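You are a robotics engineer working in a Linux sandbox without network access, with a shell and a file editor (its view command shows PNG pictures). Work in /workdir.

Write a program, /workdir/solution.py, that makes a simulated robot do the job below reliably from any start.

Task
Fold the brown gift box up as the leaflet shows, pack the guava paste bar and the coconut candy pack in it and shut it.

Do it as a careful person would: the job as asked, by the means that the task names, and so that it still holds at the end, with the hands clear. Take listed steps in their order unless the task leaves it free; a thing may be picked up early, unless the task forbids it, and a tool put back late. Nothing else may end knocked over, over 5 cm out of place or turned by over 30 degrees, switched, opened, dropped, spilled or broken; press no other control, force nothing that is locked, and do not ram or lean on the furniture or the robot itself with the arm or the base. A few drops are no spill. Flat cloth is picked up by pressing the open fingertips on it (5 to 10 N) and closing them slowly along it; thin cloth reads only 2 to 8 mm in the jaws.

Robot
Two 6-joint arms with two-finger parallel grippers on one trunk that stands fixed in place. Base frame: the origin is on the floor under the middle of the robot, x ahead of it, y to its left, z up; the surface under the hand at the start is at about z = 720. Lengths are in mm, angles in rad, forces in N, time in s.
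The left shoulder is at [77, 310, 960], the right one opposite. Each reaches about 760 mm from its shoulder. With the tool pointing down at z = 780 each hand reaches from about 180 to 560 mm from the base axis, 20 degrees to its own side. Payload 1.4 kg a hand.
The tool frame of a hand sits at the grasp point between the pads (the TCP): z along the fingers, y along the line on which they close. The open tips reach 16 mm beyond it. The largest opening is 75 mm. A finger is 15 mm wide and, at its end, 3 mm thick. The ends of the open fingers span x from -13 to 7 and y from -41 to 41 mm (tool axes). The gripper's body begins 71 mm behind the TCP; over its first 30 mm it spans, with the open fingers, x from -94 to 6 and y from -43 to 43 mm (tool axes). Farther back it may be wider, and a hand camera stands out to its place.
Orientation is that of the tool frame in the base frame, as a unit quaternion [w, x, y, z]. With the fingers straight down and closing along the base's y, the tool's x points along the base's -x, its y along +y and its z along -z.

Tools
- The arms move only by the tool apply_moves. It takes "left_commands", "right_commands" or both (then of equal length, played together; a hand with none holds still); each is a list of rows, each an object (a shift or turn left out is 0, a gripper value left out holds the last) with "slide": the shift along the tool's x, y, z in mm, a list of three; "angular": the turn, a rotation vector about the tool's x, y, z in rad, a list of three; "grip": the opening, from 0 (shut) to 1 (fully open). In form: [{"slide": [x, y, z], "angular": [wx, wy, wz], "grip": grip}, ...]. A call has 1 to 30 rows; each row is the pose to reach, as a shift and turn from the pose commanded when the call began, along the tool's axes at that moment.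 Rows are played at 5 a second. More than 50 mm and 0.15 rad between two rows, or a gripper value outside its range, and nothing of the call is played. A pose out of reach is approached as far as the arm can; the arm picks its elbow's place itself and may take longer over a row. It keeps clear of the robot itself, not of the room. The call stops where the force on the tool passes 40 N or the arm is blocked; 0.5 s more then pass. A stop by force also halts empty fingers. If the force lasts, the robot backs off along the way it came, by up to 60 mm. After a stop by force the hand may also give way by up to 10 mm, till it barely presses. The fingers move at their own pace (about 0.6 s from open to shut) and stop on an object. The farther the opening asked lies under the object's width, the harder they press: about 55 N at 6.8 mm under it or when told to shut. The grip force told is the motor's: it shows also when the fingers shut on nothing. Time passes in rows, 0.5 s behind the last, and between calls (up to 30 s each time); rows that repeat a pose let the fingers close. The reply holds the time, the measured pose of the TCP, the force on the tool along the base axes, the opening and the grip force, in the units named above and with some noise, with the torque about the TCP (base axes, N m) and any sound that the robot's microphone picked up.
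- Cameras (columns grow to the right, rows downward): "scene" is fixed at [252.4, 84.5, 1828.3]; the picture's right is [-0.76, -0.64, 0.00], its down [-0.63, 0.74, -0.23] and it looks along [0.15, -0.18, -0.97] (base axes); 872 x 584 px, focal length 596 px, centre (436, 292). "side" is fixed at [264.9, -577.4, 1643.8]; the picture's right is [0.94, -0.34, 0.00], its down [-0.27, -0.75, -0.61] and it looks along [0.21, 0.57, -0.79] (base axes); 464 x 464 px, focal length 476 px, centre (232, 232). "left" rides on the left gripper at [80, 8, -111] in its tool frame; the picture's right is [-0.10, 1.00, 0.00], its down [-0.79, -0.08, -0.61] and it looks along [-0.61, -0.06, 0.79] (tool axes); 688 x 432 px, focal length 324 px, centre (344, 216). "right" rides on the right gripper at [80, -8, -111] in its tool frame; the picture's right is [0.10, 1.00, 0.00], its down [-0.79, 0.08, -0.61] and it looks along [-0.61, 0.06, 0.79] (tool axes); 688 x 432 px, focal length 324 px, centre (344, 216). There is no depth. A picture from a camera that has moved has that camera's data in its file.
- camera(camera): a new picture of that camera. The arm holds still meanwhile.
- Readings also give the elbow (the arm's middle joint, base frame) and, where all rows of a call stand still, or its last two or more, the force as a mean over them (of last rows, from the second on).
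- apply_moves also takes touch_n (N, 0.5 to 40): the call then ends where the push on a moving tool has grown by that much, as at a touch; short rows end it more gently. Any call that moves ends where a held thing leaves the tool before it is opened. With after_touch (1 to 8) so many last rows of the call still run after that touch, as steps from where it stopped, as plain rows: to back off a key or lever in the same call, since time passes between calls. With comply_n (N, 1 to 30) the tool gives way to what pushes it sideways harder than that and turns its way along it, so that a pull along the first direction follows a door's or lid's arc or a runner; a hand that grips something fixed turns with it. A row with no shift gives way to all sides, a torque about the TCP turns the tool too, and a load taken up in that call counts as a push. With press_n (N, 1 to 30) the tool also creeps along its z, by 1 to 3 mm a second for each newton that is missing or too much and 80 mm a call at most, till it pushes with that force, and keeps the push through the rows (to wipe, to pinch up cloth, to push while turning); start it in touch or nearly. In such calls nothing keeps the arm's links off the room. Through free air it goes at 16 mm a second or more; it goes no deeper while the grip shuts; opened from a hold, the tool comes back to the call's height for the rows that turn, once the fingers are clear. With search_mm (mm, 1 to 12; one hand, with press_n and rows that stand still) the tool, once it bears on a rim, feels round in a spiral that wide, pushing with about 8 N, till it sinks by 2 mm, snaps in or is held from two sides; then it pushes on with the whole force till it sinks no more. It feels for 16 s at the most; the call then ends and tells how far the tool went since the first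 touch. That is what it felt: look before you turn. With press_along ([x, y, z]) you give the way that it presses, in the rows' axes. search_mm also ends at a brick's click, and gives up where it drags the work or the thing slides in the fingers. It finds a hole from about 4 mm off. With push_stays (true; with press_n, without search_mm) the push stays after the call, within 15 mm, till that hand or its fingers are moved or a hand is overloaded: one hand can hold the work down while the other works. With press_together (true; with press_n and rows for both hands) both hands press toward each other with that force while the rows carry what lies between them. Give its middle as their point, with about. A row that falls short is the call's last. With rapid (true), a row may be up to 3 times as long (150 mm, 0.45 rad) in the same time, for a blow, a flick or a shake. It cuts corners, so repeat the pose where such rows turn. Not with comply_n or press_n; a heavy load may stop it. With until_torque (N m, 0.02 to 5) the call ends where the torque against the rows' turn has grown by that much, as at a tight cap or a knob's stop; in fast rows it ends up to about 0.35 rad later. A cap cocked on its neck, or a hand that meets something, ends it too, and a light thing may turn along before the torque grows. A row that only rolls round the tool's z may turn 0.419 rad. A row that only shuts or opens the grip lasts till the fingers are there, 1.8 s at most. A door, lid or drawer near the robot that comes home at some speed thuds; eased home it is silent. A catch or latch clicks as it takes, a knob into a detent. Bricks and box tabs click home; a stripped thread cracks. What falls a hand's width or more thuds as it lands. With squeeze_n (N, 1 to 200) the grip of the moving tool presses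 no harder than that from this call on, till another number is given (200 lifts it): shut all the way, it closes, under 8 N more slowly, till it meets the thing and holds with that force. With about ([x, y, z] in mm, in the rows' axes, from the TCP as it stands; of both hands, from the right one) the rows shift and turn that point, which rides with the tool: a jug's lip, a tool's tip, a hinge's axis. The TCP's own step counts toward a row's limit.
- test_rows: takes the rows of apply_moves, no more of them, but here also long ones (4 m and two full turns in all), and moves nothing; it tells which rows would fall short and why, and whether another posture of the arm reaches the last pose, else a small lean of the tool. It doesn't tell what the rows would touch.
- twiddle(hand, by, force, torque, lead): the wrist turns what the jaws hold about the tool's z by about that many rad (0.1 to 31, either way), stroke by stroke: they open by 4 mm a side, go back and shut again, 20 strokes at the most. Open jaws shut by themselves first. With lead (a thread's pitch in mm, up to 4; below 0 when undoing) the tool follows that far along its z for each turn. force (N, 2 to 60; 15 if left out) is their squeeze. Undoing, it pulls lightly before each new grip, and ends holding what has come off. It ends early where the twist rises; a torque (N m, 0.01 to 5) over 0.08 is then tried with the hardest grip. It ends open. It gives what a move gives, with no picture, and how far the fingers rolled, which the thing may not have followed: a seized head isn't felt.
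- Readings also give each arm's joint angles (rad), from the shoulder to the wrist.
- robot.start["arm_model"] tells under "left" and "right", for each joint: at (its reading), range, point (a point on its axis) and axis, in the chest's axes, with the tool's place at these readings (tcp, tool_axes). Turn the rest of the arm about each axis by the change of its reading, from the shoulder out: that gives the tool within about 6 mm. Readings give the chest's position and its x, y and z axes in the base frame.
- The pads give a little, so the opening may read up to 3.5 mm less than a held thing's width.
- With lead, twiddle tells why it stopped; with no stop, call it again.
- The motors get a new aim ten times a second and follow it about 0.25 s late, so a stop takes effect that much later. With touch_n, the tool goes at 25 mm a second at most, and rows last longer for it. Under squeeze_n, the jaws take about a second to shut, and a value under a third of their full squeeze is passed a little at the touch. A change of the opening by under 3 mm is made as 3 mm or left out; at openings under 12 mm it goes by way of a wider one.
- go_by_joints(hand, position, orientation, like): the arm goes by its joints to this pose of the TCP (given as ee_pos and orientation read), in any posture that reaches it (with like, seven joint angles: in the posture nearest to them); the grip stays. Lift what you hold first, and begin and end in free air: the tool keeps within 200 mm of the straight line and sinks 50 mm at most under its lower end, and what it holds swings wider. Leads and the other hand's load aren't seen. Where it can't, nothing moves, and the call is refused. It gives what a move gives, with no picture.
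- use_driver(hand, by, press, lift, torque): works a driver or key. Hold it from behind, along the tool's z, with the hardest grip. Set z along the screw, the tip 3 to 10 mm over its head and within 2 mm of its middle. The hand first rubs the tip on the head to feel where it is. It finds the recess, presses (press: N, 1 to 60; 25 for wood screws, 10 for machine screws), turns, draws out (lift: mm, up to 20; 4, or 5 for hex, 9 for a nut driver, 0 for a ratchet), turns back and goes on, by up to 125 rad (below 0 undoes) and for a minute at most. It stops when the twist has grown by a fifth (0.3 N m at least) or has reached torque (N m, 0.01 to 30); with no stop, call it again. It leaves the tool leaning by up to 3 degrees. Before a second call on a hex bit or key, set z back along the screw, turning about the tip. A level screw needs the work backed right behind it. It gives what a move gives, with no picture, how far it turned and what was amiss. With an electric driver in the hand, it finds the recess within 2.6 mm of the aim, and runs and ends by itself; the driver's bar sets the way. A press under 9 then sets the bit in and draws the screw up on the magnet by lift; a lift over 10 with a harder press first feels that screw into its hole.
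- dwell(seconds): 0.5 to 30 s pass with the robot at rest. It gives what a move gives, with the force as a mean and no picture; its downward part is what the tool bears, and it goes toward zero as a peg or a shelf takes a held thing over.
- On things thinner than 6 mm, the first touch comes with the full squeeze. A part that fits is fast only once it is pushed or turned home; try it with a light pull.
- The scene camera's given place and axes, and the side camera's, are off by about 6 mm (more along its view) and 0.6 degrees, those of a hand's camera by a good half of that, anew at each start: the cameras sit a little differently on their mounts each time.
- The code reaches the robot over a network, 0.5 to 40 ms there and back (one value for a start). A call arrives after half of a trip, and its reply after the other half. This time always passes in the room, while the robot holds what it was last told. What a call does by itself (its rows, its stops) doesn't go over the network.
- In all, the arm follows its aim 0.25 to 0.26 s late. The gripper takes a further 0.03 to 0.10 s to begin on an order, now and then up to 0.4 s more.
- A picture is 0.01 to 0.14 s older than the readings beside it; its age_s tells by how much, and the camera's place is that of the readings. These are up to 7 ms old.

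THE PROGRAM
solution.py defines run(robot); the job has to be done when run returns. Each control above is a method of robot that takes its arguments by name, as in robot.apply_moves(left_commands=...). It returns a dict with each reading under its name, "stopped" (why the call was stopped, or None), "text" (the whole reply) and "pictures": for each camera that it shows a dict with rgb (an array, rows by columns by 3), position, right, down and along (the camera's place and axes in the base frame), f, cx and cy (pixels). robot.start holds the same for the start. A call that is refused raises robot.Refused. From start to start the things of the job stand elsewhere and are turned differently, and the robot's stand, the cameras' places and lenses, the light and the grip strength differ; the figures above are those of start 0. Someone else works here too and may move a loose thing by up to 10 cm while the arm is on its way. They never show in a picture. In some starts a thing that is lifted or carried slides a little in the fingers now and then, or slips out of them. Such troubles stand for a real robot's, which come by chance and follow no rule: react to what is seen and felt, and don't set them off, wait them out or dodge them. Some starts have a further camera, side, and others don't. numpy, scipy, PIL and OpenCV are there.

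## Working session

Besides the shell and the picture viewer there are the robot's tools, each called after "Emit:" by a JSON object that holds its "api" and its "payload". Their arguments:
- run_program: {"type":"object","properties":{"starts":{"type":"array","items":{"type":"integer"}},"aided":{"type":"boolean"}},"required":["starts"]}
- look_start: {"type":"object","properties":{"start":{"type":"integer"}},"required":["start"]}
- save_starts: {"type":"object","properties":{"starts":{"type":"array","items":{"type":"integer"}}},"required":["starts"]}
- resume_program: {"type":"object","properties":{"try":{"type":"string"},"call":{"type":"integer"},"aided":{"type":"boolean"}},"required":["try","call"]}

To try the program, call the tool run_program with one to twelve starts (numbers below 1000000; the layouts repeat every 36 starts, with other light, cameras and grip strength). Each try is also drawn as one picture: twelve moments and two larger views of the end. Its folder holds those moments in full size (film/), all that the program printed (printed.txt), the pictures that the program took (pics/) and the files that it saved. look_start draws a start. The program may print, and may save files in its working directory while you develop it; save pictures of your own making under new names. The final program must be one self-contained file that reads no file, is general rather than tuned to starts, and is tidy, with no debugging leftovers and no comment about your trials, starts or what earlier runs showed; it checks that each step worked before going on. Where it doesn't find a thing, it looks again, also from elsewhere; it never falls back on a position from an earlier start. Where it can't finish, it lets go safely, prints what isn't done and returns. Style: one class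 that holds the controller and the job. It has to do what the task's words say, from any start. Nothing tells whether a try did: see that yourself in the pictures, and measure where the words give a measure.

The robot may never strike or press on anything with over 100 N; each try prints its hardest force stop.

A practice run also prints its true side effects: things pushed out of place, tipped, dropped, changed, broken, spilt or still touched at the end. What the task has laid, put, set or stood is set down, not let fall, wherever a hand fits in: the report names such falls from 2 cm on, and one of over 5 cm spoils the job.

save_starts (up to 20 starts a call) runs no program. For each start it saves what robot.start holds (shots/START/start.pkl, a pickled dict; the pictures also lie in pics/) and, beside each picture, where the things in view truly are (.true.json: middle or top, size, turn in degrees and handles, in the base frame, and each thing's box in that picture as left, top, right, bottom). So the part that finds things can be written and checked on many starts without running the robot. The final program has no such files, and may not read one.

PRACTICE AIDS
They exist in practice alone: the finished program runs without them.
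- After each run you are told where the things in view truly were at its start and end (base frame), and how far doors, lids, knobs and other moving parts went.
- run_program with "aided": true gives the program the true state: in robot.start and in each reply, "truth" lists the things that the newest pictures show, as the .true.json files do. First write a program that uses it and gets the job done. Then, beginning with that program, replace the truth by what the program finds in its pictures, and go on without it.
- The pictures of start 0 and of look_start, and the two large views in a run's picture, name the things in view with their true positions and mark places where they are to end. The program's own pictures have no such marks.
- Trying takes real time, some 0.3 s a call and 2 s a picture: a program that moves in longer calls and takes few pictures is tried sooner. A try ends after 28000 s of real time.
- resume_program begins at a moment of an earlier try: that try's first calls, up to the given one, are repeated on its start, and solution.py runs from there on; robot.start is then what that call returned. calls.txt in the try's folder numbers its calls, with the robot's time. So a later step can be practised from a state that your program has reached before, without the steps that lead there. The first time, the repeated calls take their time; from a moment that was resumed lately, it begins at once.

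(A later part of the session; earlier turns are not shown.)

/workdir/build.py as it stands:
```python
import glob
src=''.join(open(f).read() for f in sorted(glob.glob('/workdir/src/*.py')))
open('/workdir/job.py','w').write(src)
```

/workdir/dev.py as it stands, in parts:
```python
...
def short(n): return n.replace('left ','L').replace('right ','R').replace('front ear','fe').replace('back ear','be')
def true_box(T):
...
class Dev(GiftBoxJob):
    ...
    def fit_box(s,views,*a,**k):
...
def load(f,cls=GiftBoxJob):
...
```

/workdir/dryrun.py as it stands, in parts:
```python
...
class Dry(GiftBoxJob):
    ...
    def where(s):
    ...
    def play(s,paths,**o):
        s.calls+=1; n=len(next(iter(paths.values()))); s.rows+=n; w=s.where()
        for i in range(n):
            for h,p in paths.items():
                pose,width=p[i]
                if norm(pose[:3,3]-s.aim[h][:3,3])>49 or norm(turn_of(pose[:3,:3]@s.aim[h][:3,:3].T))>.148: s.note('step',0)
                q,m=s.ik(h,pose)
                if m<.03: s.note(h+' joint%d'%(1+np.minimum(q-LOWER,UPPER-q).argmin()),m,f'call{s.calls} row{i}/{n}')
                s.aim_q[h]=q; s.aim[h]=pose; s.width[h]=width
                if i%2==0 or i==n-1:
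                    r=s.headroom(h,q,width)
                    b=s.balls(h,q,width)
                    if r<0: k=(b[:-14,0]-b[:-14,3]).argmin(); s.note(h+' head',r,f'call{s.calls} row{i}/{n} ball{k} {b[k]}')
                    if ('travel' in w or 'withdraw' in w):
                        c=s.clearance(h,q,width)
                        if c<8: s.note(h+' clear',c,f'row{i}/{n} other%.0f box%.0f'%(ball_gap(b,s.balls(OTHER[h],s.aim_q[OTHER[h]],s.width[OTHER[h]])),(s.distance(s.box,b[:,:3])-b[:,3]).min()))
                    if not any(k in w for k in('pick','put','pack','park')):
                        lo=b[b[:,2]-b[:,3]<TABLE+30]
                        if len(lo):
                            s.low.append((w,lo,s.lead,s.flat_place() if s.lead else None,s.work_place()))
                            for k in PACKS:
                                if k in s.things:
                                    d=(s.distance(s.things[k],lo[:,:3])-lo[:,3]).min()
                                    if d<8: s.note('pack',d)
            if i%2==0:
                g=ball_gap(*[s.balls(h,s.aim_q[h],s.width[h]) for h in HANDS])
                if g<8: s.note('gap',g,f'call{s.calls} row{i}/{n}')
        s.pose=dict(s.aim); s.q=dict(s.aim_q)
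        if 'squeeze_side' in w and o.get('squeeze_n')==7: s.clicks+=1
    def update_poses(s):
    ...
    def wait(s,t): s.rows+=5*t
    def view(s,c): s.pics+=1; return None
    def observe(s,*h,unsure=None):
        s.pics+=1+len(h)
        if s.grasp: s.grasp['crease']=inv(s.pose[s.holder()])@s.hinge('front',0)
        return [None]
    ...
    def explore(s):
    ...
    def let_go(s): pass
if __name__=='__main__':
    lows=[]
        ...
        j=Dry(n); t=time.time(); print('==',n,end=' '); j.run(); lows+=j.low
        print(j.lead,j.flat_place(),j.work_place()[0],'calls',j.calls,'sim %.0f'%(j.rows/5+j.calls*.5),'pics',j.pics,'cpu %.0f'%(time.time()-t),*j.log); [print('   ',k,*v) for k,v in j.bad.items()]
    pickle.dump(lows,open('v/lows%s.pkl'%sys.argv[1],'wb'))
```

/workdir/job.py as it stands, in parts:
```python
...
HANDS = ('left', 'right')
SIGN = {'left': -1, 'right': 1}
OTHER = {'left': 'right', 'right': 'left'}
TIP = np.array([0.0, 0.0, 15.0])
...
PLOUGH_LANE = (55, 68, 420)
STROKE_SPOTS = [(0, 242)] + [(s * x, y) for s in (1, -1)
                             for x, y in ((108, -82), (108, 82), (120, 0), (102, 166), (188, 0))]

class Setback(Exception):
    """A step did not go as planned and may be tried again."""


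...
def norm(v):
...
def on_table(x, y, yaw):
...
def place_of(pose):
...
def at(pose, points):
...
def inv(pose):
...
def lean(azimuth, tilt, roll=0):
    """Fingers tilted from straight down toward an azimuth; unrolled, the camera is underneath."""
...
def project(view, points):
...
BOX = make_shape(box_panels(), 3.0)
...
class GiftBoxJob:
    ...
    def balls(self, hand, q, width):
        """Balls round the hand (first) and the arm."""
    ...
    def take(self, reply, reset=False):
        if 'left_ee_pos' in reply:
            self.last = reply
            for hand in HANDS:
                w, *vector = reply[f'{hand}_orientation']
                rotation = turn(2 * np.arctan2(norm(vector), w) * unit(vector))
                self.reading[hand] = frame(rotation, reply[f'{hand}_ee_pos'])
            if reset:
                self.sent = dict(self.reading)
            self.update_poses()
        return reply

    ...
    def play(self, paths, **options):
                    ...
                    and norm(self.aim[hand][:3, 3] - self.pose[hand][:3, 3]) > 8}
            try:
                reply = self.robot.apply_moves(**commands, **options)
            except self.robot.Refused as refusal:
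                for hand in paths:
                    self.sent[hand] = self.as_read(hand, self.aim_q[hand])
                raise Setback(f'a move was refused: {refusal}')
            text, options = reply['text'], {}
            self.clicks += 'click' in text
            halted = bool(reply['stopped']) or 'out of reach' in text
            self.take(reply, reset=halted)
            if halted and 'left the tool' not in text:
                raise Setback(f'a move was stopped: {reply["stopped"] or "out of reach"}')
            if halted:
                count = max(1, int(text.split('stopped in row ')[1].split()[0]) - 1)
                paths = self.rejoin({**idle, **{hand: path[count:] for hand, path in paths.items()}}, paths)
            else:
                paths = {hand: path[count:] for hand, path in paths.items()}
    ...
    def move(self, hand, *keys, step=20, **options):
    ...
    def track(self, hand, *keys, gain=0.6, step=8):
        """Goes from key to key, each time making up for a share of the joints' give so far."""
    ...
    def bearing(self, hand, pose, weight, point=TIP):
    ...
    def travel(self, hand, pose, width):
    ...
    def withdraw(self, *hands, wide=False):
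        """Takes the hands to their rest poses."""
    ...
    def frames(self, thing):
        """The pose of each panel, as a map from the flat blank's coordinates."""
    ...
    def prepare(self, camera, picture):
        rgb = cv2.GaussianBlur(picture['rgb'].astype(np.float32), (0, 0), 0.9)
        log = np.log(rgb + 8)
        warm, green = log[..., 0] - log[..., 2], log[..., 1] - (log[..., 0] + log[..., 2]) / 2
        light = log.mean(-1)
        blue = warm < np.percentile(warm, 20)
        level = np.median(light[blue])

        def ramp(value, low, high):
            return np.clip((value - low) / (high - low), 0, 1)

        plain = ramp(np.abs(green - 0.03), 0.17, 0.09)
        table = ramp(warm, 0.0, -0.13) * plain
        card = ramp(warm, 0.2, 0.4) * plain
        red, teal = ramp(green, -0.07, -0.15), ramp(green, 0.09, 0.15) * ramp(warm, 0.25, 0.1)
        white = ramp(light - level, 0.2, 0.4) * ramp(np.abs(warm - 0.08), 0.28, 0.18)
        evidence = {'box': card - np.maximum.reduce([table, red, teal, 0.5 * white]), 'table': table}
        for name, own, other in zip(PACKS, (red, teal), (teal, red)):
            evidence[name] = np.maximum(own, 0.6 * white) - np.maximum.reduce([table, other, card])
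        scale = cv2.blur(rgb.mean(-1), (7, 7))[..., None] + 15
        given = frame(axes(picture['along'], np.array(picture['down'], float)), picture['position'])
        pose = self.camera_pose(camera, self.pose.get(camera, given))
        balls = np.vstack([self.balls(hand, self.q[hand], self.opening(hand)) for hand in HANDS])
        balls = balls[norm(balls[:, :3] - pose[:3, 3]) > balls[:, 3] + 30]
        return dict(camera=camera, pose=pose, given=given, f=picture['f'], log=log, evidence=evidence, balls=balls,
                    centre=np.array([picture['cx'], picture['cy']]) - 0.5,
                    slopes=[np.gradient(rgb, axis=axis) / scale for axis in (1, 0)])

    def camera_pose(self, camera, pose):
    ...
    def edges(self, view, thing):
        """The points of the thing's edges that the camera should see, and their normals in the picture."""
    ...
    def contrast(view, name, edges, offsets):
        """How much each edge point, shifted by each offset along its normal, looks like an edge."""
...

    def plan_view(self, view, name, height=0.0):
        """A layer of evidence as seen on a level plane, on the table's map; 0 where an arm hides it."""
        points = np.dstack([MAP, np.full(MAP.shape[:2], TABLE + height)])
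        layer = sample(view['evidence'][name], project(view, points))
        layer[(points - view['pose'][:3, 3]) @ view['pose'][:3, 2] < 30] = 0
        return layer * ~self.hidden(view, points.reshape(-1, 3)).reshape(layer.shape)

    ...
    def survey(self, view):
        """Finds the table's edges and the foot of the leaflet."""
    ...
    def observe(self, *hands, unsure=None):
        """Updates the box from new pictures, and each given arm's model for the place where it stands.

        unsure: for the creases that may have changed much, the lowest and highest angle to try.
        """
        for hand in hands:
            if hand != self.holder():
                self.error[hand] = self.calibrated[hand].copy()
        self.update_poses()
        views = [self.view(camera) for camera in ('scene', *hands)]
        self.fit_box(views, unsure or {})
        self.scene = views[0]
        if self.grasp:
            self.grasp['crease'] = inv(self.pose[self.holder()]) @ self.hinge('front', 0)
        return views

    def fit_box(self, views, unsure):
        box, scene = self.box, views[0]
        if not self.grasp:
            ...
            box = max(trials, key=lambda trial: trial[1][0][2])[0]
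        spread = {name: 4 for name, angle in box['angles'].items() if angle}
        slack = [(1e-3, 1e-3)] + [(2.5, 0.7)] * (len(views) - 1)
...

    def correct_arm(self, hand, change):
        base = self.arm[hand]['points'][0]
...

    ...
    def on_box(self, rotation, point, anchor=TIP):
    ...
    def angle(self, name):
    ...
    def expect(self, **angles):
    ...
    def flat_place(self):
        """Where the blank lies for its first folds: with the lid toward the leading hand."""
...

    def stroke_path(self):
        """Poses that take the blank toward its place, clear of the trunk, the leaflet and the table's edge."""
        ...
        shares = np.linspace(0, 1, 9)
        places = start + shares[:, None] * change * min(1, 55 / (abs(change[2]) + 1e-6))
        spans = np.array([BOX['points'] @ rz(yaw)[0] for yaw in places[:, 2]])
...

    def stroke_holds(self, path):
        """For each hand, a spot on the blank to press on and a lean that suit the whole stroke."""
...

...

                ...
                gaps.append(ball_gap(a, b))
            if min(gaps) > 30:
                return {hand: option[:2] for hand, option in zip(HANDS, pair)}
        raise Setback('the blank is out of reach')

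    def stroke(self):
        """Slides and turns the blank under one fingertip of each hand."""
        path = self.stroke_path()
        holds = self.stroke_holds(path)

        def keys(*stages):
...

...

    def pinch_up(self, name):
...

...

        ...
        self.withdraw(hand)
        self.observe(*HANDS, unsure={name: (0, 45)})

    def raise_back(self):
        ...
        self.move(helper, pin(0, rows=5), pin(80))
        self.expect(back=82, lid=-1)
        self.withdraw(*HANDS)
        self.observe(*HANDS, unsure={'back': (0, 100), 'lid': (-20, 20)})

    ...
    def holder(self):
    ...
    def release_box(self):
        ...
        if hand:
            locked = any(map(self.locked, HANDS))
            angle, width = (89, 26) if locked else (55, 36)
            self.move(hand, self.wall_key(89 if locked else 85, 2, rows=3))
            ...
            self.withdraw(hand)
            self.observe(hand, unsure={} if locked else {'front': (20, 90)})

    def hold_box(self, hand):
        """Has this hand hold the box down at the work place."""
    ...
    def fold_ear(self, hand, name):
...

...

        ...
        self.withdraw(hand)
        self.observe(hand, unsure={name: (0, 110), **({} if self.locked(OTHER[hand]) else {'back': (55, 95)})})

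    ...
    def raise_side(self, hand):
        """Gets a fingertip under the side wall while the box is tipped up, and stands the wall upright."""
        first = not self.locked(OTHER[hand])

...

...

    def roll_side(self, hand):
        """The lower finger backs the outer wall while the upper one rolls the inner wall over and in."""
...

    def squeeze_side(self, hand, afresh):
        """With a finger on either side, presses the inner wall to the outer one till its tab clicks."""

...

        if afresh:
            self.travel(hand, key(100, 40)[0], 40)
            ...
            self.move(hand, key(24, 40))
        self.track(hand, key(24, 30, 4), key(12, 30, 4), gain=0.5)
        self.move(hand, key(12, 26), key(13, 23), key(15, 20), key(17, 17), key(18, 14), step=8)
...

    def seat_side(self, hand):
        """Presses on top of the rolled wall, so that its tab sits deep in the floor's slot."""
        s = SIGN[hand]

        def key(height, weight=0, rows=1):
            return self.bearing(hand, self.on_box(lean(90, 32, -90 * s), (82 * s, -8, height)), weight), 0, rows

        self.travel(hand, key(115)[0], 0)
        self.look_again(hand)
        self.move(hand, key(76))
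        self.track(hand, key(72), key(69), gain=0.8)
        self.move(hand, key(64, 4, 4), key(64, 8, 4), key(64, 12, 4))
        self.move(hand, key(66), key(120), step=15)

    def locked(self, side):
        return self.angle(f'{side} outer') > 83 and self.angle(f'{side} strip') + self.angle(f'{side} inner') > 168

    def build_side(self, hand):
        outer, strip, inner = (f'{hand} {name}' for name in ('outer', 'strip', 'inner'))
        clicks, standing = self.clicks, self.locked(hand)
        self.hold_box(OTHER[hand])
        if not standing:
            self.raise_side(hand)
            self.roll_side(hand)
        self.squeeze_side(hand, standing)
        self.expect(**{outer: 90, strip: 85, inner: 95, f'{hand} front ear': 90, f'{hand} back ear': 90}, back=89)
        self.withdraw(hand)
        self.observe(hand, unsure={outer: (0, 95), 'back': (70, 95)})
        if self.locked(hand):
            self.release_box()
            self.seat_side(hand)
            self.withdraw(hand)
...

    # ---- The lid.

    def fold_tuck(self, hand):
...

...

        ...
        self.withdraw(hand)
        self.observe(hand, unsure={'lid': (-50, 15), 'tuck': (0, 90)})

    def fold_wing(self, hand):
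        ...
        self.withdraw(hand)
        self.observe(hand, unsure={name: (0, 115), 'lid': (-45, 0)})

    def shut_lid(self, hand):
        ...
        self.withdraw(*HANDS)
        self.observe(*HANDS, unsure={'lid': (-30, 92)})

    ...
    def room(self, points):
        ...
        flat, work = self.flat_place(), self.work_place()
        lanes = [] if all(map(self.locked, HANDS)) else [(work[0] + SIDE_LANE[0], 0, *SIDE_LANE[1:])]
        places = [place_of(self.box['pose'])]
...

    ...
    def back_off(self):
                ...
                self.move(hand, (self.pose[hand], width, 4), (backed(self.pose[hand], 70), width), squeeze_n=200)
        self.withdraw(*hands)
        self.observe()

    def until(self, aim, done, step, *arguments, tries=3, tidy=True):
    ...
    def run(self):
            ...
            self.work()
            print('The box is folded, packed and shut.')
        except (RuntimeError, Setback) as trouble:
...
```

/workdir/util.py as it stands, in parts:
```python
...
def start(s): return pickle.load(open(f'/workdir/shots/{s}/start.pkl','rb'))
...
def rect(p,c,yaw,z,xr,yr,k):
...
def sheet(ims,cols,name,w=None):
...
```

```bash
cd /workdir; cat > ov.py <<'EOF'
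from dev import *
import util
def draw(j,view,rgb,thing=None,k=2,crop=True,size=(600,450)):
    thing=thing or j.box; e=j.edges(view,thing)
    P=j.frames(thing); allp=project(view,np.vstack([at(p,np.c_[o[3],np.zeros(len(o[3]))]) for p,o in zip(P,thing['shape']['panels'].values())]))
    lo=np.clip(allp.min(0)-25,0,None); hi=np.minimum(allp.max(0)+25,rgb.shape[1::-1])
    if (hi-lo<40).any() or not crop: lo=np.zeros(2); hi=np.array(rgb.shape[1::-1])
    k=min(size[0]/(hi-lo)[0],size[1]/(hi-lo)[1])
    im=cv2.warpAffine(rgb,np.array([[k,0,-k*lo[0]],[0,k,-k*lo[1]]]),size,flags=cv2.INTER_CUBIC)
    im=np.clip(im*1.35,0,255).astype(np.uint8)
    for p,f in zip(e['pixels'],e['free']): cv2.circle(im,tuple(np.round((p-lo)*k*8).astype(int)),9,(255,255,0) if f else (255,0,255),-1,cv2.LINE_AA,3)
    return im
def refit(f,setter=None,args=None):
    j,v,r=load(f); keep={}
    if setter: setter(j,r)
    fit=j.fit
    def spy(views,*a,**k):
        out=fit(views,*a,**k); keep['c']=out[1]; return out
    j.fit=spy; j.fit_box(v,*(args or r['args']))
    v=[{**a,'pose':c[0]} for a,c in zip(v,keep['c'])]
    return j,v,r
if __name__=='__main__':
    ims=[]
    for a in sys.argv[1:]:
        n,c=a.split(':'); j,v,r=refit(glob.glob('runs/%03d_*/rec/obs%03d.pkl'%(int(n),int(c)))[0])
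        print(a,{short(k):round(x) for k,x in j.box['angles'].items() if abs(x)>2})
        ims+=[draw(j,w,p[1]['rgb']) for w,p in zip(v,r['pics'])]
    util.sheet(ims,3,'ov')
EOF
python ov.py 61:159 61:211 61:251 61:256
```

```text
61:159 {'front': 24, 'back': 82, 'lid': 4, 'tuck': 12}
61:211 {'front': 86, 'back': 72, 'tuck': 19, 'Rfe': 88, 'Lbe': -10, 'Rbe': 88}
61:251 {'front': 88, 'back': 84, 'tuck': 21, 'Router': 90, 'Rstrip': 83, 'Rinner': 95, 'Rfe': 90, 'Lbe': -9, 'Rbe': 90}
61:256 {'front': 84, 'back': 83, 'tuck': 22, 'Router': 74, 'Rstrip': 60, 'Rinner': 104, 'Rfe': 90, 'Lbe': -8, 'Rbe': 91}
```

View /workdir/v/ov.png

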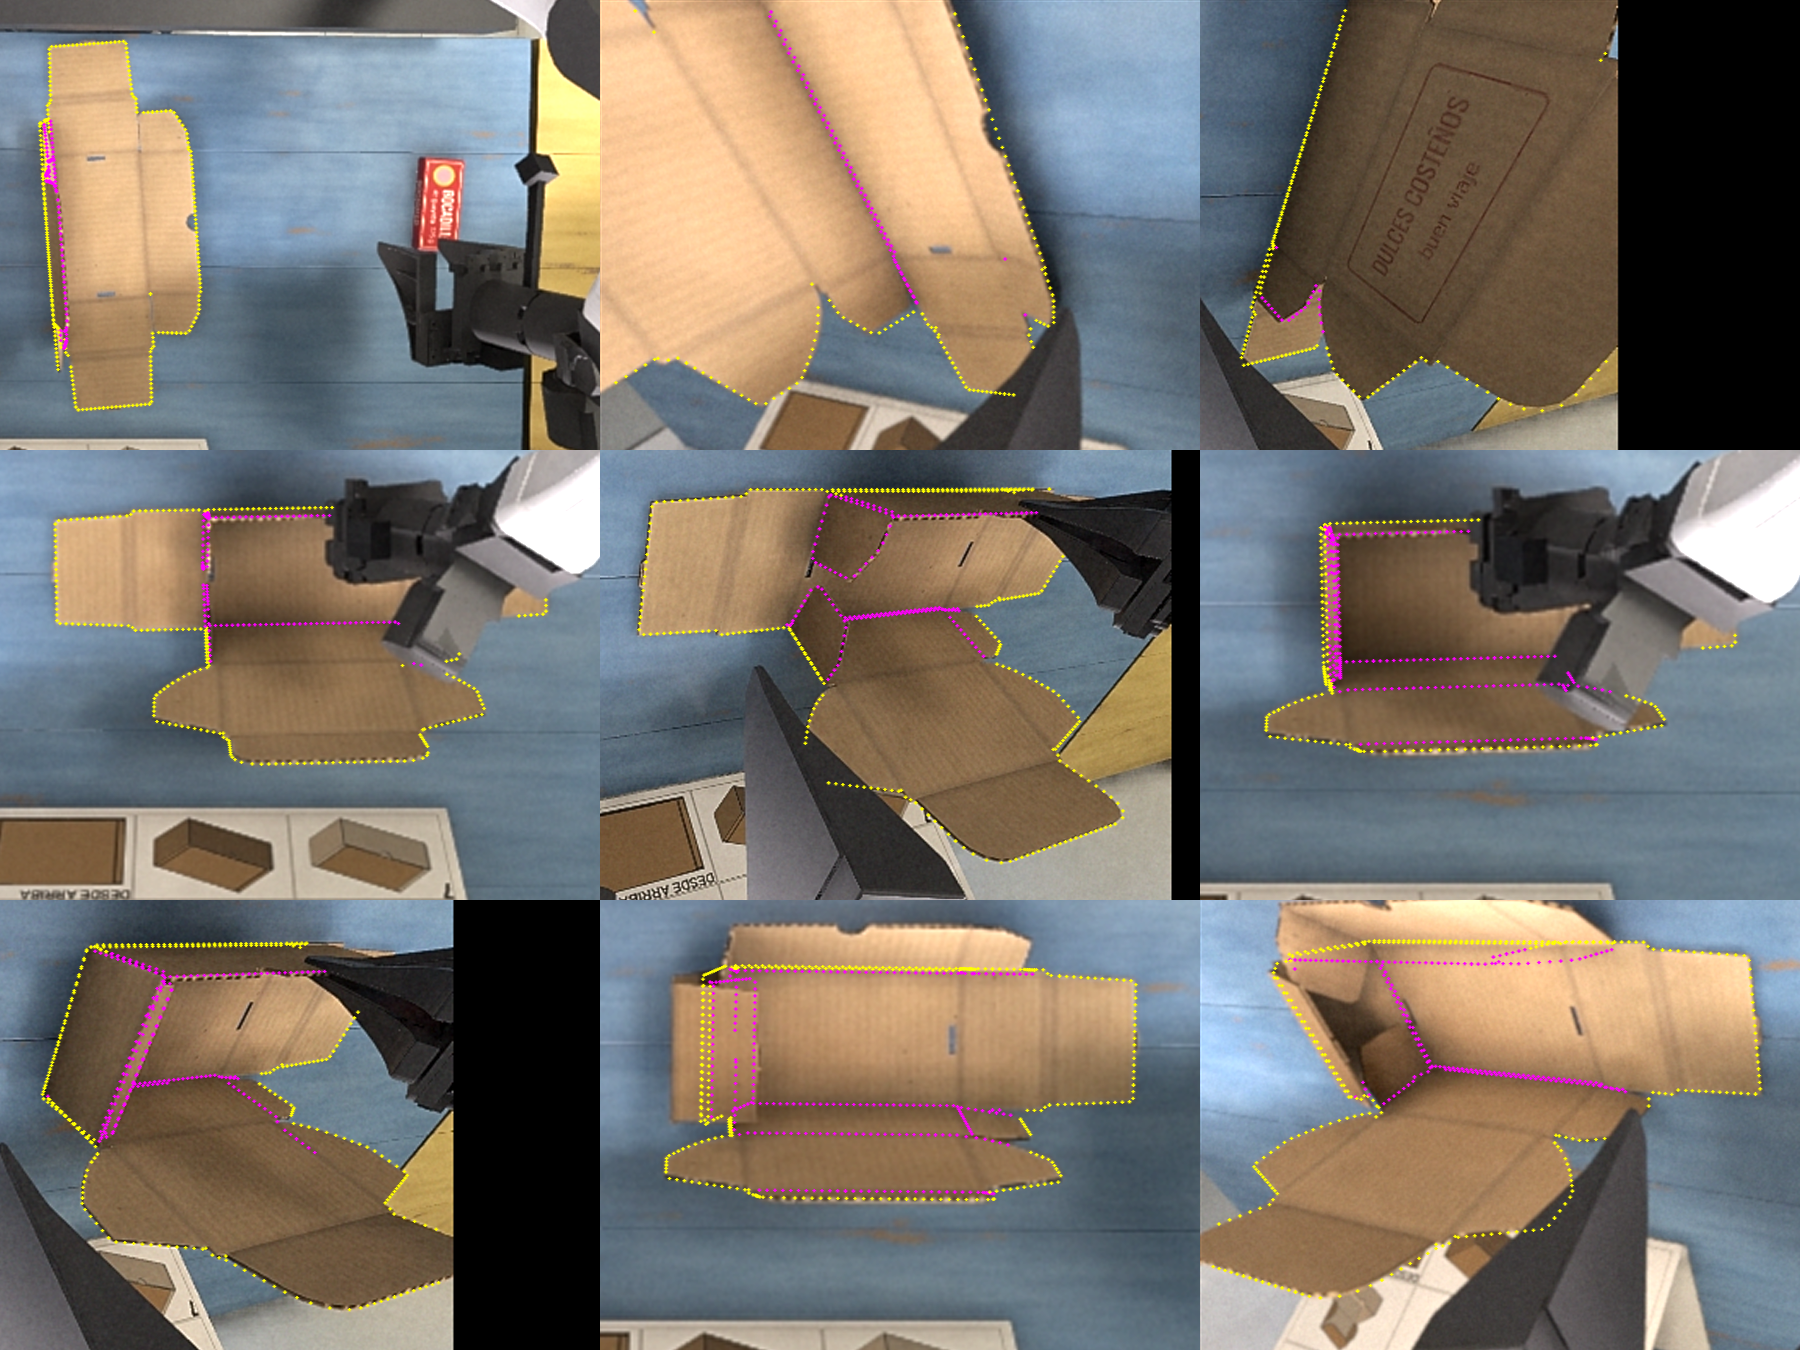

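```bash
cd /workdir; cat > t4.py <<'EOF'
from dev import *
from ov import refit
def open_layer(view):
    layer=view['evidence']['box'].copy()
    depth=at(inv(view['pose']),view['balls'][:,:3])[:,2]
    for p,r,d in zip(project(view,view['balls'][:,:3]),view['balls'][:,3],depth):
        if d>20: cv2.circle(layer,tuple(p.astype(int).tolist()),int((1.15*r+1)*view['f']/d),0,-1)
    return layer
def parts(j,views,box):
    poses=j.frames(box); out=[]
    for view in views:
        mask=np.zeros(view['log'].shape[:2],np.uint8)
        for pose,(*_,o) in zip(poses,BOX['panels'].values()):
            cv2.fillPoly(mask,[np.round(project(view,at(pose,np.c_[o,np.zeros(len(o))]))*4).astype(np.int32)],1,shift=2)
        sc=norm(box['pose'][:3,3]-view['pose'][:3,3])/view['f']
        a=view['open'][mask>0].sum()*sc**2
        e=j.edges(view,box)
        if len(e['free']):
            st=j.contrast(view,'box',e,np.arange(-1.5,1.6,.75)).max(1); w=np.clip((st-.01)/.04,0,1)
            out.append((a,w[e['free']].sum(),e['free'].sum(),w[~e['free']].sum(),(~e['free']).sum()))
        else: out.append((a,0,0,0,0))
    return np.array(out)
if __name__=='__main__':
    D=[]
    for f in sys.argv[1:]:
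        def setter(j,r): j.expect(**true_box(r['T'])[1])
        j,v,r=refit(f,setter,({},)); A=true_box(r['T'])[1]
        for w in v: w['open']=open_layer(w)
        for name in r['args'][0]:
            if name not in A: continue
            angs=np.arange(-48 if name=='lid' else -16,120 if ('ear' in name or 'wing' in name) else 100,4)
            D.append((f,name,A[name],angs,np.array([parts(j,v,{**j.box,'angles':{**j.box['angles'],name:a}}) for a in angs])))
    pickle.dump(D,open('v/sweeps.pkl','wb'))
EOF
cat > t5.py <<'EOF'
import pickle,numpy as np
np.set_printoptions(precision=0,suppress=True,linewidth=250)
for f,name,t,angs,P in pickle.load(open('v/sweeps.pkl','rb')):
    P=P.sum(1); o=[]
    for lab,sc in(('area',P[:,0]/30),('free',P[:,1]-.5*P[:,2]),('inner',P[:,3]-.3*P[:,4]),('all',P[:,0]/30+P[:,1]-.5*P[:,2]+P[:,3]-.3*P[:,4])):
        near=abs(angs-t)<=9; o.append(f'{lab} {angs[sc.argmax()]:4d} m{sc[near].max()-sc[abs(angs-t)>13].max():4.0f}')
    print(f[5:8],f[-7:-4],f'{name:16s}{t:4.0f}',*o,sep=' | ')
EOF
time python t4.py runs/060*/rec/obs1[24]*.pkl runs/061*/rec/obs*.pkl; python t5.py
```

```text
060 | 142 | tuck              20 | area   20 m  79 | free   16 m  28 | inner   32 m -33 | all   20 m 107
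061 | 159 | back              84 | area   84 m1377 | free   84 m 171 | inner   84 m  46 | all   84 m1648
061 | 159 | lid               -0 | area    0 m 222 | free    0 m 130 | inner  -44 m -29 | all    0 m 432
061 | 199 | right back ear    90 | area   88 m   0 | free   88 m   2 | inner   88 m  22 | all   88 m  28
061 | 199 | back              72 | area   72 m 714 | free   72 m 179 | inner   68 m  15 | all   72 m 889
061 | 211 | right front ear   90 | area    0 m   0 | free    4 m -10 | inner   84 m   8 | all   84 m   8
061 | 211 | back              72 | area   72 m 709 | free   72 m 179 | inner   68 m  18 | all   72 m 891
061 | 251 | back              84 | area   84 m 972 | free   84 m 196 | inner   84 m  25 | all   84 m1212
061 | 314 | back              84 | area   84 m 906 | free   84 m 205 | inner   84 m  21 | all   84 m1138
real	0m11.406s
user	0m11.693s
sys	0m1.267s
```

```bash
cd /workdir; sed -i "s/        for name in r\['args'\]\[0\]:/        for name in (r['args'][0] if not os.environ.get('N') else [c[0]+' '+n for c in r['pics'][1:] for n in os.environ['N'].split(',')]):/" t4.py; N='front ear,back ear,outer,wing' python t4.py runs/061*/rec/obs{174,187,199,211,251,256,275,319}.pkl; python t5.py
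```

```text
061 | 174 | left front ear     0 | area   -4 m  20 | free    4 m  10 | inner   -4 m   9 | all   -4 m  48
061 | 174 | left outer         0 | area    0 m 139 | free    0 m  44 | inner   44 m -19 | all    0 m 192
061 | 187 | right front ear    0 | area    0 m   0 | free    0 m   6 | inner   80 m  -8 | all   80 m  -2
061 | 187 | right outer        0 | area    0 m 151 | free    0 m  49 | inner   32 m -18 | all    0 m 226
061 | 199 | right front ear    0 | area    0 m   0 | free    0 m   6 | inner   80 m  -1 | all    4 m   4
061 | 199 | right back ear    90 | area   88 m   0 | free   88 m   2 | inner   88 m  22 | all   88 m  28
061 | 199 | right outer        0 | area    0 m 138 | free    0 m  51 | inner   32 m -28 | all    0 m 205
061 | 211 | right front ear   90 | area    0 m   0 | free    4 m -10 | inner   84 m   8 | all   84 m   8
061 | 211 | right back ear    90 | area   88 m   0 | free   88 m   2 | inner   88 m  21 | all   88 m  29
061 | 211 | right outer        0 | area    0 m 133 | free    0 m  53 | inner   36 m -52 | all    0 m 199
061 | 251 | right front ear   90 | area   84 m   0 | free   80 m   5 | inner  104 m  -5 | all  104 m  -1
061 | 256 | left front ear     0 | area  -16 m -11 | free   40 m  -1 | inner  -12 m   0 | all  -16 m -12
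061 | 256 | left back ear     -9 | area   -8 m  21 | free  -12 m  10 | inner   -4 m   9 | all   -8 m  42
061 | 256 | left outer         0 | area    0 m 153 | free    0 m  52 | inner   48 m -22 | all    0 m 227
061 | 256 | left wing         -1 | area    0 m  22 | free    4 m  16 | inner   32 m -12 | all    4 m  34
061 | 275 | right front ear   89 | area   76 m   0 | free   84 m   1 | inner  116 m  -9 | all  116 m  -7
061 | 275 | right back ear    88 | area   84 m   0 | free   72 m  -0 | inner  116 m  -7 | all  112 m  -5
061 | 319 | left front ear     0 | area    0 m   0 | free    0 m   7 | inner   -8 m   2 | all    0 m  23
061 | 319 | left back ear     -9 | area   -8 m  23 | free  -12 m   9 | inner   -4 m  12 | all   -8 m  42
061 | 319 | left outer         0 | area    0 m 168 | free    0 m  51 | inner    8 m   0 | all    0 m 248
061 | 319 | left wing         -1 | area    0 m  21 | free    4 m  20 | inner   32 m -12 | all    0 m  34
```

```bash
cd /workdir; for v in "st/.08" "st/.15" "(st-.03)/.08"; do sed "s|np.clip((st-.01)/.04,0,1)|np.clip($v,0,1)|" t4.py > t4b.py; N='front ear,back ear' python t4b.py runs/061*/rec/obs{187,199,211,319}.pkl; echo $v; python t5.py; done
```

```text
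st/.08
061 | 187 | right front ear    0 | area    0 m   0 | free    0 m   6 | inner    4 m   2 | all    4 m   7
061 | 199 | right front ear    0 | area    0 m   0 | free    0 m   6 | inner    4 m   6 | all    4 m  10
061 | 199 | right back ear    90 | area   88 m   0 | free   88 m   2 | inner   88 m  23 | all   88 m  28
061 | 211 | right front ear   90 | area    0 m   0 | free    4 m  -9 | inner   84 m   8 | all   84 m   8
061 | 211 | right back ear    90 | area   88 m   0 | free   88 m   2 | inner   88 m  23 | all   88 m  28
061 | 319 | left front ear     0 | area    0 m   0 | free    0 m   7 | inner   -8 m   1 | all    0 m  21
061 | 319 | left back ear     -9 | area   -8 m  23 | free  -12 m   9 | inner   -4 m  10 | all   -8 m  40
st/.15
061 | 187 | right front ear    0 | area    0 m   0 | free    0 m   1 | inner    4 m  15 | all    4 m  17
061 | 199 | right front ear    0 | area    0 m   0 | free    0 m   2 | inner    4 m  16 | all    4 m  17
061 | 199 | right back ear    90 | area   88 m   0 | free   88 m   1 | inner   88 m  18 | all   88 m  22
061 | 211 | right front ear   90 | area    0 m   0 | free    4 m  -6 | inner   88 m  13 | all   88 m  12
061 | 211 | right back ear    90 | area   88 m   0 | free   88 m   1 | inner   88 m  20 | all   88 m  25
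061 | 319 | left front ear     0 | area    0 m   0 | free    0 m   6 | inner   -8 m   0 | all    0 m  19
061 | 319 | left back ear     -9 | area   -8 m  23 | free   -4 m   8 | inner   -4 m   5 | all   -8 m  35
(st-.03)/.08
061 | 187 | right front ear    0 | area    0 m   0 | free    0 m   5 | inner    4 m  19 | all    4 m  23
061 | 199 | right front ear    0 | area    0 m   0 | free    0 m   5 | inner    4 m  19 | all    4 m  23
061 | 199 | right back ear    90 | area   88 m   0 | free   88 m   1 | inner   88 m  22 | all   88 m  27
061 | 211 | right front ear   90 | area    0 m   0 | free    4 m  -7 | inner   88 m  14 | all   88 m  13
061 | 211 | right back ear    90 | area   88 m   0 | free   88 m   1 | inner   88 m  24 | all   88 m  29
061 | 319 | left front ear     0 | area    0 m   0 | free    0 m   6 | inner   -8 m   0 | all    0 m  22
061 | 319 | left back ear     -9 | area   -8 m  23 | free  -12 m   9 | inner   -4 m   6 | all   -8 m  36
```

```bash
cd /workdir; python - <<'EOF'
import re
def sub(f,a,b,n=1):
    s=open('src/'+f).read(); assert a in s,(f,a); open('src/'+f,'w').write(s.replace(a,b) if n==0 else s.replace(a,b,n))
open('ed.py','w').write('''def sub(f,a,b,n=1):
    import glob
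    f=glob.glob('/workdir/src/'+f+'*')[0]; s=open(f).read(); assert a in s,(f,a); open(f,'w').write(s.replace(a,b) if n==0 else s.replace(a,b,n))
def cut(f,a,b,new):
    import glob
    f=glob.glob('/workdir/src/'+f+'*')[0]; s=open(f).read(); i=s.index(a); j=s.index(b,i) if b else len(s); open(f,'w').write(s[:i]+new+s[j:])
''')
from ed import *
sub('c',"""        return dict(camera=camera, pose=pose, given=given, f=picture['f'], log=log, evidence=evidence, balls=balls,
                    centre=np.array([picture['cx'], picture['cy']]) - 0.5,
                    slopes=[np.gradient(rgb, axis=axis) / scale for axis in (1, 0)])
""","""        view = dict(camera=camera, pose=pose, given=given, f=picture['f'], log=log, evidence=evidence, balls=balls,
                    centre=np.array([picture['cx'], picture['cy']]) - 0.5, clear=np.ones(light.shape, np.uint8),
                    slopes=[np.gradient(rgb, axis=axis) / scale for axis in (1, 0)])
        depths = (balls[:, :3] - pose[:3, 3]) @ pose[:3, 2]
        for pixel, radius, depth in zip(project(view, balls[:, :3]), balls[:, 3], depths):
            if depth > 20:
                cv2.circle(view['clear'], pixel.astype(int).tolist(), int((1.15 * radius + 1) * view['f'] / depth), 0, -1)
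        return view
""")
sub('c',"""    def plan_view(self""","""    def agreement(self, views, name, thing):
        \"\"\"How well the thing's silhouette and edges agree with the pictures.\"\"\"
        outlines = [at(pose, np.c_[outline, np.zeros(len(outline))])
                    for pose, (*_, outline) in zip(self.frames(thing), thing['shape']['panels'].values())]
        total = 0
        for view in views:
            mask = np.zeros_like(view['clear'])
            for outline in outlines:
                cv2.fillPoly(mask, [np.round(4 * project(view, outline)).astype(np.int32)], 1, shift=2)
            pixel = norm(thing['pose'][:3, 3] - view['pose'][:3, 3]) / view['f']
            total += view['evidence'][name][mask & view['clear'] > 0].sum() * pixel ** 2 / 30
            edges = self.edges(view, thing)
            if len(edges['free']):
                strength = self.contrast(view, name, edges, np.arange(-1.5, 1.6, 0.75)).max(1)
                total += (np.clip((strength - 0.03) / 0.08, 0, 1) - np.where(edges['free'], 0.5, 0.3)).sum()
        return total

    def sweep(self, views, box, creases):
        \"\"\"Tries each crease over its whole range, and changes it where the pictures clearly speak for that.\"\"\"
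        best = self.agreement(views, 'box', box)
        for _ in range(3):
            before = box
            for crease in creases:
                low, high = CREASE_RANGES[crease.split()[-1]]
                trials = [{**box, 'angles': {**box['angles'], crease: angle}} for angle in np.arange(low, high, 4.0)]
                scores = [self.agreement(views, 'box', trial) for trial in trials]
                if max(scores) > best + 7:
                    box, best = trials[np.argmax(scores)], max(scores)
            if box is before:
                break
        return box

    def plan_view(self""")
sub('a',"STROKE_SPOTS =","""CREASE_RANGES = dict(front=(0, 96), back=(0, 100), lid=(-48, 96), tuck=(0, 104), outer=(0, 96), strip=(0, 96),
                     inner=(0, 112), ear=(-16, 112), wing=(-8, 124))
STROKE_SPOTS =""")
sub('d',"unsure=None","unsure=()")
sub('d',"unsure: for the creases that may have changed much, the lowest and highest angle to try.","unsure: the creases that may have changed much.")
sub('d',"unsure or {})","unsure)")
cut('d',"        spread = {name: 4 for","    def correct_arm","""        for ranges in ((10, 6, 4, 3, 3), (6, 4, 3)):
            spread = {name: 4 for name, angle in box['angles'].items() if angle and name not in self.fixed()}
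            slack = [(1e-3, 1e-3)] + [(2.5, 0.7)] * (len(views) - 1)
            fitted, cameras = self.fit(views, 'box', box, spread, ranges, (4, 2), slack)
            seen = [{**view, 'pose': pose} for view, (pose, _, _) in zip(views, cameras)]
            box, unsure = self.sweep(seen, fitted, [name for name in unsure if name not in self.fixed()]), ()
            if box is fitted:
                break
        self.box.update(box)
        for view, (pose, _, _) in zip(views[1:], cameras[1:]):
            if view['camera'] != self.holder():
                self.correct_arm(view['camera'], pose @ inv(view['pose']))

    def fixed(self):
        \"\"\"The creases that a hand or a locked side wall holds at a known angle.\"\"\"
        names = ['front'] * bool(self.grasp or self.latched) + ['back'] * bool(self.latched)
        return names + [f'{side} {name}' for side in self.latched for name in SIDE_CREASES]

""")
sub('a',"CREASE_RANGES =","SIDE_CREASES = {'outer': 90, 'strip': 88, 'inner': 92, 'front ear': 90, 'back ear': 90}\nCREASE_RANGES =")
sub('e',"unsure={name: (0, 45)}","unsure=[name]")
sub('e',"self.expect(back=82, lid=-1)","self.expect(back=82, **{f'{side} back ear': -8 for side in HANDS})")
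sub('e',"unsure={'back': (0, 100), 'lid': (-20, 20)}","unsure=['back', 'lid']")
sub('e',"""            locked = any(map(self.locked, HANDS))
""","""            locked = bool(self.latched)
""")
sub('e',"unsure={} if locked else {'front': (20, 90)}","unsure=['front']")
sub('f',"unsure={name: (0, 110), **({} if self.locked(OTHER[hand]) else {'back': (55, 95)})}","unsure=['back', name]")
sub('f',"first = not self.locked(OTHER[hand])","first = not self.latched")
sub('f',"unsure={'lid': (-50, 15), 'tuck': (0, 90)}","unsure=['lid', 'tuck']")
sub('f',"unsure={name: (0, 115), 'lid': (-45, 0)}","unsure=['lid', name]")
sub('f',"unsure={'lid': (-30, 92)}","unsure=['lid', 'tuck']")
sub('f',"def squeeze_side(self, hand, afresh)","def squeeze_side(self, hand)")
cut('f',"        if afresh:","        self.track(hand, key(24, 30, 4)","")
cut('f',"    def seat_side","    # ---- The lid.","""    def seat_side(self, hand):
        \"\"\"Presses on top of the rolled wall, so that its tab goes deep into the floor's slot.\"\"\"
        s = SIGN[hand]

        def key(height, weight=0, rows=1):
            pose = self.on_box(lean(90 + 72 * s, 72, 90 * s), (72 * s, -2, height))
            return self.bearing(hand, pose, weight, TIP - (0, 0, 8)), 0, rows

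        self.travel(hand, key(100)[0], 0)
        self.move(hand, key(76), key(69, rows=2), key(67, 4, 3), key(66, 9, 3), key(66, 14, 3), key(66, 14, 2),
                  key(69, rows=3), key(100), step=15)

    def stands(self, side):
        return self.angle(f'{side} outer') > 80 and self.angle(f'{side} strip') + self.angle(f'{side} inner') > 150

    def build_side(self, hand):
        creases = {f'{hand} {name}': angle for name, angle in SIDE_CREASES.items()}
        self.hold_box(OTHER[hand])
        if not self.stands(hand):
            self.raise_side(hand)
            self.roll_side(hand)
            self.squeeze_side(hand)
            self.expect(**creases)
        self.seat_side(hand)
        self.withdraw(hand)
        if self.clicks > len(self.latched):
            self.latched.append(hand)
            self.expect(back=89, **creases)
        self.observe(hand, unsure=['back', *list(creases)[:3]])

""")
sub('b',"""            self.clicks += 'click' in text
""","")
sub('b',"""        if 'left_ee_pos' in reply:
""","""        self.clicks += 'click' in reply['text']
        if 'left_ee_pos' in reply:
""")
sub('g',"all(map(self.locked, HANDS))","len(self.latched) == 2")
sub('h',"""        self.withdraw(*hands)
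        self.observe()
""","""        self.withdraw(*hands)
        self.observe(*hands if self.sightings else (), unsure=list(self.box['angles']) if self.lead else ())
""")
EOF
grep -n "locked(" src/*.py; python build.py; python -c "
import util; print(util.start(15)['text'][:2000].count('click'))"
cat > t6.py <<'EOF'
from dryrun import *
for n in(11,22,26):
    j=Dry(n); j.explore(); j.lead='right' if j.box['pose'][0,0]<0 else 'left'
    print(n,place_of(j.box['pose']),j.table,j.lead,j.flat_place(),[place_of(p) for p in j.stroke_path()[::4]])
EOF
python t6.py
```

```text
0
11 [538. -18. 112.] {'front': np.float64(316.0), 'right': np.float64(-664.0), 'left': np.float64(536.0), 'leaflet': (np.float64(740.0), np.float64(-408.0), np.float64(56.0))} right [386   8 180] [array([538., -18., 112.]), array([477.,  -7., 139.]), array([415.,   3., 167.])]
22 [533. -57. 128.] {'front': np.float64(328.0), 'right': np.float64(-716.0), 'left': np.float64(476.0), 'leaflet': (np.float64(784.0), np.float64(-304.0), np.float64(352.0))} right [388.   8. 180.] [array([533., -57., 128.]), array([460., -24., 154.]), array([388.,   8., 180.])]
26 [545.   3.  73.] {'front': np.float64(360.0), 'right': np.float64(-568.0), 'left': np.float64(636.0), 'leaflet': (np.float64(832.0), np.float64(-288.0), np.float64(372.0))} left [420.  -8. 360.] [array([545.,   3.,  73.]), array([498.,  -1.,  46.]), array([451.,  -5.,  18.])]
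```

```bash
cd /workdir; python - <<'EOF'
from ed import *
cut('a',"STROKE_SPOTS =","\n\nclass Setback","""STROKE_SPOTS = [(0, 242), (0, 165), (0, 82), (0, 0), (0, -85)] + [
    (s * x, y) for s in (1, -1) for x, y in ((108, -82), (108, 82), (120, 0), (102, 166), (188, 0))]
""")
sub('e',"def stroke_path(self):","def stroke_path(self, length):")
sub('e',"change * min(1, 55 / (abs(change[2]) + 1e-6))","change * length * min(1, 55 / (abs(change[2]) + 1e-6))")
sub('e',"        raise Setback('the blank is out of reach')\n","        return None\n")
sub('e',"""        path = self.stroke_path()
        holds = self.stroke_holds(path)
""","""        for length in (1, 0.6, 0.3):
            path = self.stroke_path(length)
            holds = self.stroke_holds(path)
            if holds:
                break
        else:
            raise Setback('the blank is out of reach')
""")
sub('e',"            if min(gaps) > 30:","            if min(gaps) > 30 and norm(np.subtract(pair[0][0], pair[1][0])) > 120:")
s=open('dryrun.py').read()
s=s.replace("if 'squeeze_side' in w and o.get('squeeze_n')==7: s.clicks+=1","if w.endswith('seat_side'): s.clicks+=1").replace("unsure=None","unsure=()")
s=s.replace("for k,v in j.bad.items()]","for k,v in j.bad.items() if not('withdraw' in k and 'clear' in k)]")
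open('dryrun.py','w').write(s)
EOF
python build.py; (python dryrun.py $(seq 0 17) > v/d0.txt 2>&1 &  python dryrun.py $(seq 18 35) > v/d1.txt 2>&1; wait); cat v/d0.txt v/d1.txt | tr '\n' ' ' | sed 's/== /\n/g; s/The box is folded, packed and shut.//g; s/calls [0-9]* //g; s/pics [0-9]* cpu [0-9]* //g; s/+++++ //g' | cut -c1-260
```

```text
0  left [386  -8 360] 425 sim 677 g[530. 470.   0.] S S -++-++    build_side/seat_side/travel:right clear 4.12 row16/20 other134 box4 
1  right [386   8 180] 425 sim 679 g[350. 410.   0.] c[ 330. -470.  -45.] S -++-++    build_side/seat_side/travel:left clear 4.12 row16/20 other134 box4 
2  right [386   8 180] 425 sim 661 g[430. 410.   0.] S -++-++    withdraw:right head -13.5 call1 row0/5 ball19 [ 130. -514. 1060.   24.]     build_side/seat_side/travel:left clear 4.13 row16/20 other134 box4 
3  right [386   8 180] 425 sim 691 g[410. 410.   0.] c[ 410. -485.    0.] S S -++-++    build_side/seat_side/travel:left clear 4.12 row16/20 other134 box4 
4  right [386   8 180] 425 sim 676 c[ 490. -455.    0.] S S -++-++    build_side/seat_side/travel:left clear 4.12 row16/20 other134 box4 
5  left [386  -8 360] 425 sim 683 g[330. 470.  45.] c[ 410. -410.    0.] S -++-++    build_side/seat_side/travel:right clear 4.13 row16/20 other134 box4 
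6  left [386  -8 360] 425 sim 696 g[510. 485.   0.] c[ 450. -410.    0.] S S -++-++    build_side/seat_side/travel:right clear 4.11 row16/20 other134 box4 
7  right [392.   8. 180.] 425 sim 695 g[550. 380. -45.] c[ 530. -455.    0.] S S -++-++    build_side/seat_side/travel:left clear 4.13 row16/20 other134 box4 
8  right [386   8 180] 425 sim 677 c[ 470. -455.    0.] S S -++-++    build_side/seat_side/travel:left clear 4.12 row16/20 other134 box4 
9  left [386  -8 360] 425 sim 695 g[470. 485.   0.] c[ 550. -380.   45.] S S -++-++    build_side/seat_side/travel:right clear 4.13 row16/20 other134 box4 
10  right [388.   8. 180.] 425 sim 696 g[550. 380. -45.] c[ 510. -485.    0.] S S -++-++    build_side/seat_side/travel:left clear 4.14 row16/20 other134 box4 
11  right [386   8 180] 425 sim 696 g[550. 380. -45.] c[ 450. -485.    0.] S S -++-++    build_side/seat_side/travel:left clear 4.13 row16/20 other134 box4 
12  left [386  -8 360] 425 sim 665 g[370. 455.   0.] S -++-++    build_side/seat_side/travel:right clear 4.11 row16/20 other134 box4 
13  right [386   8 180] 425 sim 678 c[ 510. -485.    0.] S S -++-++    build_side/seat_side/travel:left clear 4.11 row16/20 other134 box4 
14  left [386  -8 360] 425 sim 692 g[510. 485.   0.] c[ 450. -410.    0.] S S -++-++    build_side/seat_side/travel:right clear 4.13 row16/20 other134 box4 
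15  right [386   8 180] 425 sim 656 S S -++-++    build_side/seat_side/travel:left clear 4.12 row16/20 other134 box4 
16  right [386   8 180] 425 sim 697 g[350. 410.   0.] c[ 330. -470.  -45.] S S -++-++    build_side/seat_side/travel:left clear 4.12 row16/20 other134 box4 
17  left [386  -8 360] 425 sim 676 g[490. 485.   0.] c[ 370. -410.    0.] S -++-++    build_side/seat_side/travel:right clear 4.12 row16/20 other134 box4 Traceback (most recent call last):   File "/workdir/job.py", line 1136, in pinch_up     self.travel(hand, 
18 Not done: could not move the guava paste bar aside. left [386  -8 360] 425 sim 102 g[530. 425. -45.] g[530. 425. -45.] g[530. 425. -45.] g[530. 425. -45.]     withdraw:right head -5.7 call1 row0/4 ball19 [ 138. -509. 1088.   24.] 
19  left [368.  -8. 360.] 425 sim 655 S S -++-++    build_side/seat_side/travel:right clear 4.13 row16/20 other134 box4 
20  right [376.   8. 180.] 425 sim 691 g[390. 410.   0.] c[ 310. -470.  -45.] S S -++-++    build_side/seat_side/travel:left clear 4.11 row16/20 other134 box4 
21 Not done: could not move the guava paste bar aside. left [386  -8 360] 425 sim 97 g[350. 410.  45.] g[350. 410.  45.] g[350. 410.  45.] g[350. 410.  45.] 
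22  right [388.   8. 180.] 425 sim 681 g[430. 410.   0.] c[ 430. -485.    0.] S -++-++    build_side/seat_side/travel:left clear 4.13 row16/20 other134 box4 
23  left [386  -8 360] 425 sim 694 g[490. 485.   0.] c[ 390. -410.    0.] S S -++-++    build_side/seat_side/travel:right clear 4.13 row16/20 other134 box4 
24  right [386   8 180] 425 sim 680 g[350. 410.   0.] c[ 330. -470.  -45.] S -++-++    build_side/seat_side/travel:left clear 4.11 row16/20 other134 box4 
25  right [386   8 180] 425 sim 678 g[550. 380. -45.] S S -++-++    withdraw:right head -25.11 call1 row0/5 ball19 [ 119. -523. 1115.   24.]     build_side/seat_side/travel:left clear 4.12 row16/20 other134 box4 
26 Trying again to fold the front panel: a pose is out of reach. Not done: setback. left [420.  -8. 360.] 435.0 sim 138 g[510. 485.   0.] c[ 470. -410.    0.] S S -++-++
27  left [386  -8 360] 425 sim 677 g[430. 485.   0.] c[ 410. -410.    0.] S -++-++    build_side/seat_side/travel:right clear 4.12 row16/20 other134 box4 
28  left [386  -8 360] 425 sim 695 g[450. 485.   0.] c[ 550. -380.   45.] S S -++-++    build_side/seat_side/travel:right clear 4.12 row16/20 other134 box4 
29  right [386   8 180] 425 sim 680 g[350. 410.   0.] S S -++-++    build_side/seat_side/travel:left clear 4.12 row16/20 other134 box4 
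30  left [386  -8 360] 425 sim 678 g[330. 470.   0.] S S -++-++    build_side/seat_side/travel:right clear 4.12 row16/20 other134 box4 
31  right [386   8 180] 425 sim 674 c[ 510. -485.    0.] S S -++-++    build_side/seat_side/travel:left clear 4.12 row16/20 other134 box4 
32  left [386  -8 360] 425 sim 681 g[430. 485.   0.] c[ 550. -380.   45.] S -++-++    build_side/seat_side/travel:right clear 4.11 row16/20 other134 box4 
33  left [386  -8 360] 425 sim 699 g[510. 485.   0.] c[ 550. -380.   45.] S S -++-++    build_side/seat_side/travel:right clear 4.13 row16/20 other134 box4 
34  right [386   8 180] 425 sim 696 g[550. 350. -45.] c[ 410. -485.    0.] S S -++-++    build_side/seat_side/travel:left clear 4.11 row16/20 other134 box4 
35  left [386  -8 360] 425 sim 666 g[510. 485.   0.] S -++-++    withdraw:right head -0.81 call1 row0/4 ball19 [ 143. -505. 1070.   24.]     build_side/seat_side/travel:right clear 4.11 row16/20 other134 box4 
```

```bash
cd /workdir; cat > t6.py <<'EOF'
from dryrun import *
ims=[]
for n in range(36):
    j=Dry(n); v=j.prepare('scene',j.robot.start['pictures']['scene']); t=j.T['brown gift box']; j.box['pose']=on_table(*t['centre'][:2],t['yaw']); j.survey(v)
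    T=j.table; print(n,int(T['front']),int(T['right']),int(T['left']),end=' | ')
    if n in(18,21,26,34,7,25): ims.append(util.rect(j.robot.start['pictures']['scene'],(500,0),-90,720,(-800,800),(-450,400),.5))
util.sheet(ims,2,'a')
EOF
python t6.py
```

```text
0 280 -660 528 | 1 176 -648 528 | 2 216 -704 492 | 3 212 -660 544 | 4 208 -420 676 | 5 224 -604 592 | 6 204 -620 568 | 7 332 -412 612 | 8 220 -332 604 | 9 260 -572 624 | 10 328 -660 480 | 11 316 -664 536 | 12 272 -712 488 | 13 276 -668 528 | 14 256 -520 540 | 15 160 -676 536 | 16 204 -712 472 | 17 220 -560 636 | 18 312 -716 476 | 19 212 -624 580 | 20 172 -560 624 | 21 176 -528 456 | 22 328 -716 476 | 23 268 -620 572 | 24 216 -668 532 | 25 260 -712 480 | 26 360 -568 636 | 27 212 -552 640 | 28 252 -508 692 | 29 172 -716 484 | 30 212 -672 528 | 31 324 -704 484 | 32 308 -620 572 | 33 212 -612 584 | 34 228 -640 424 | 35 312 -652 544 | 
```

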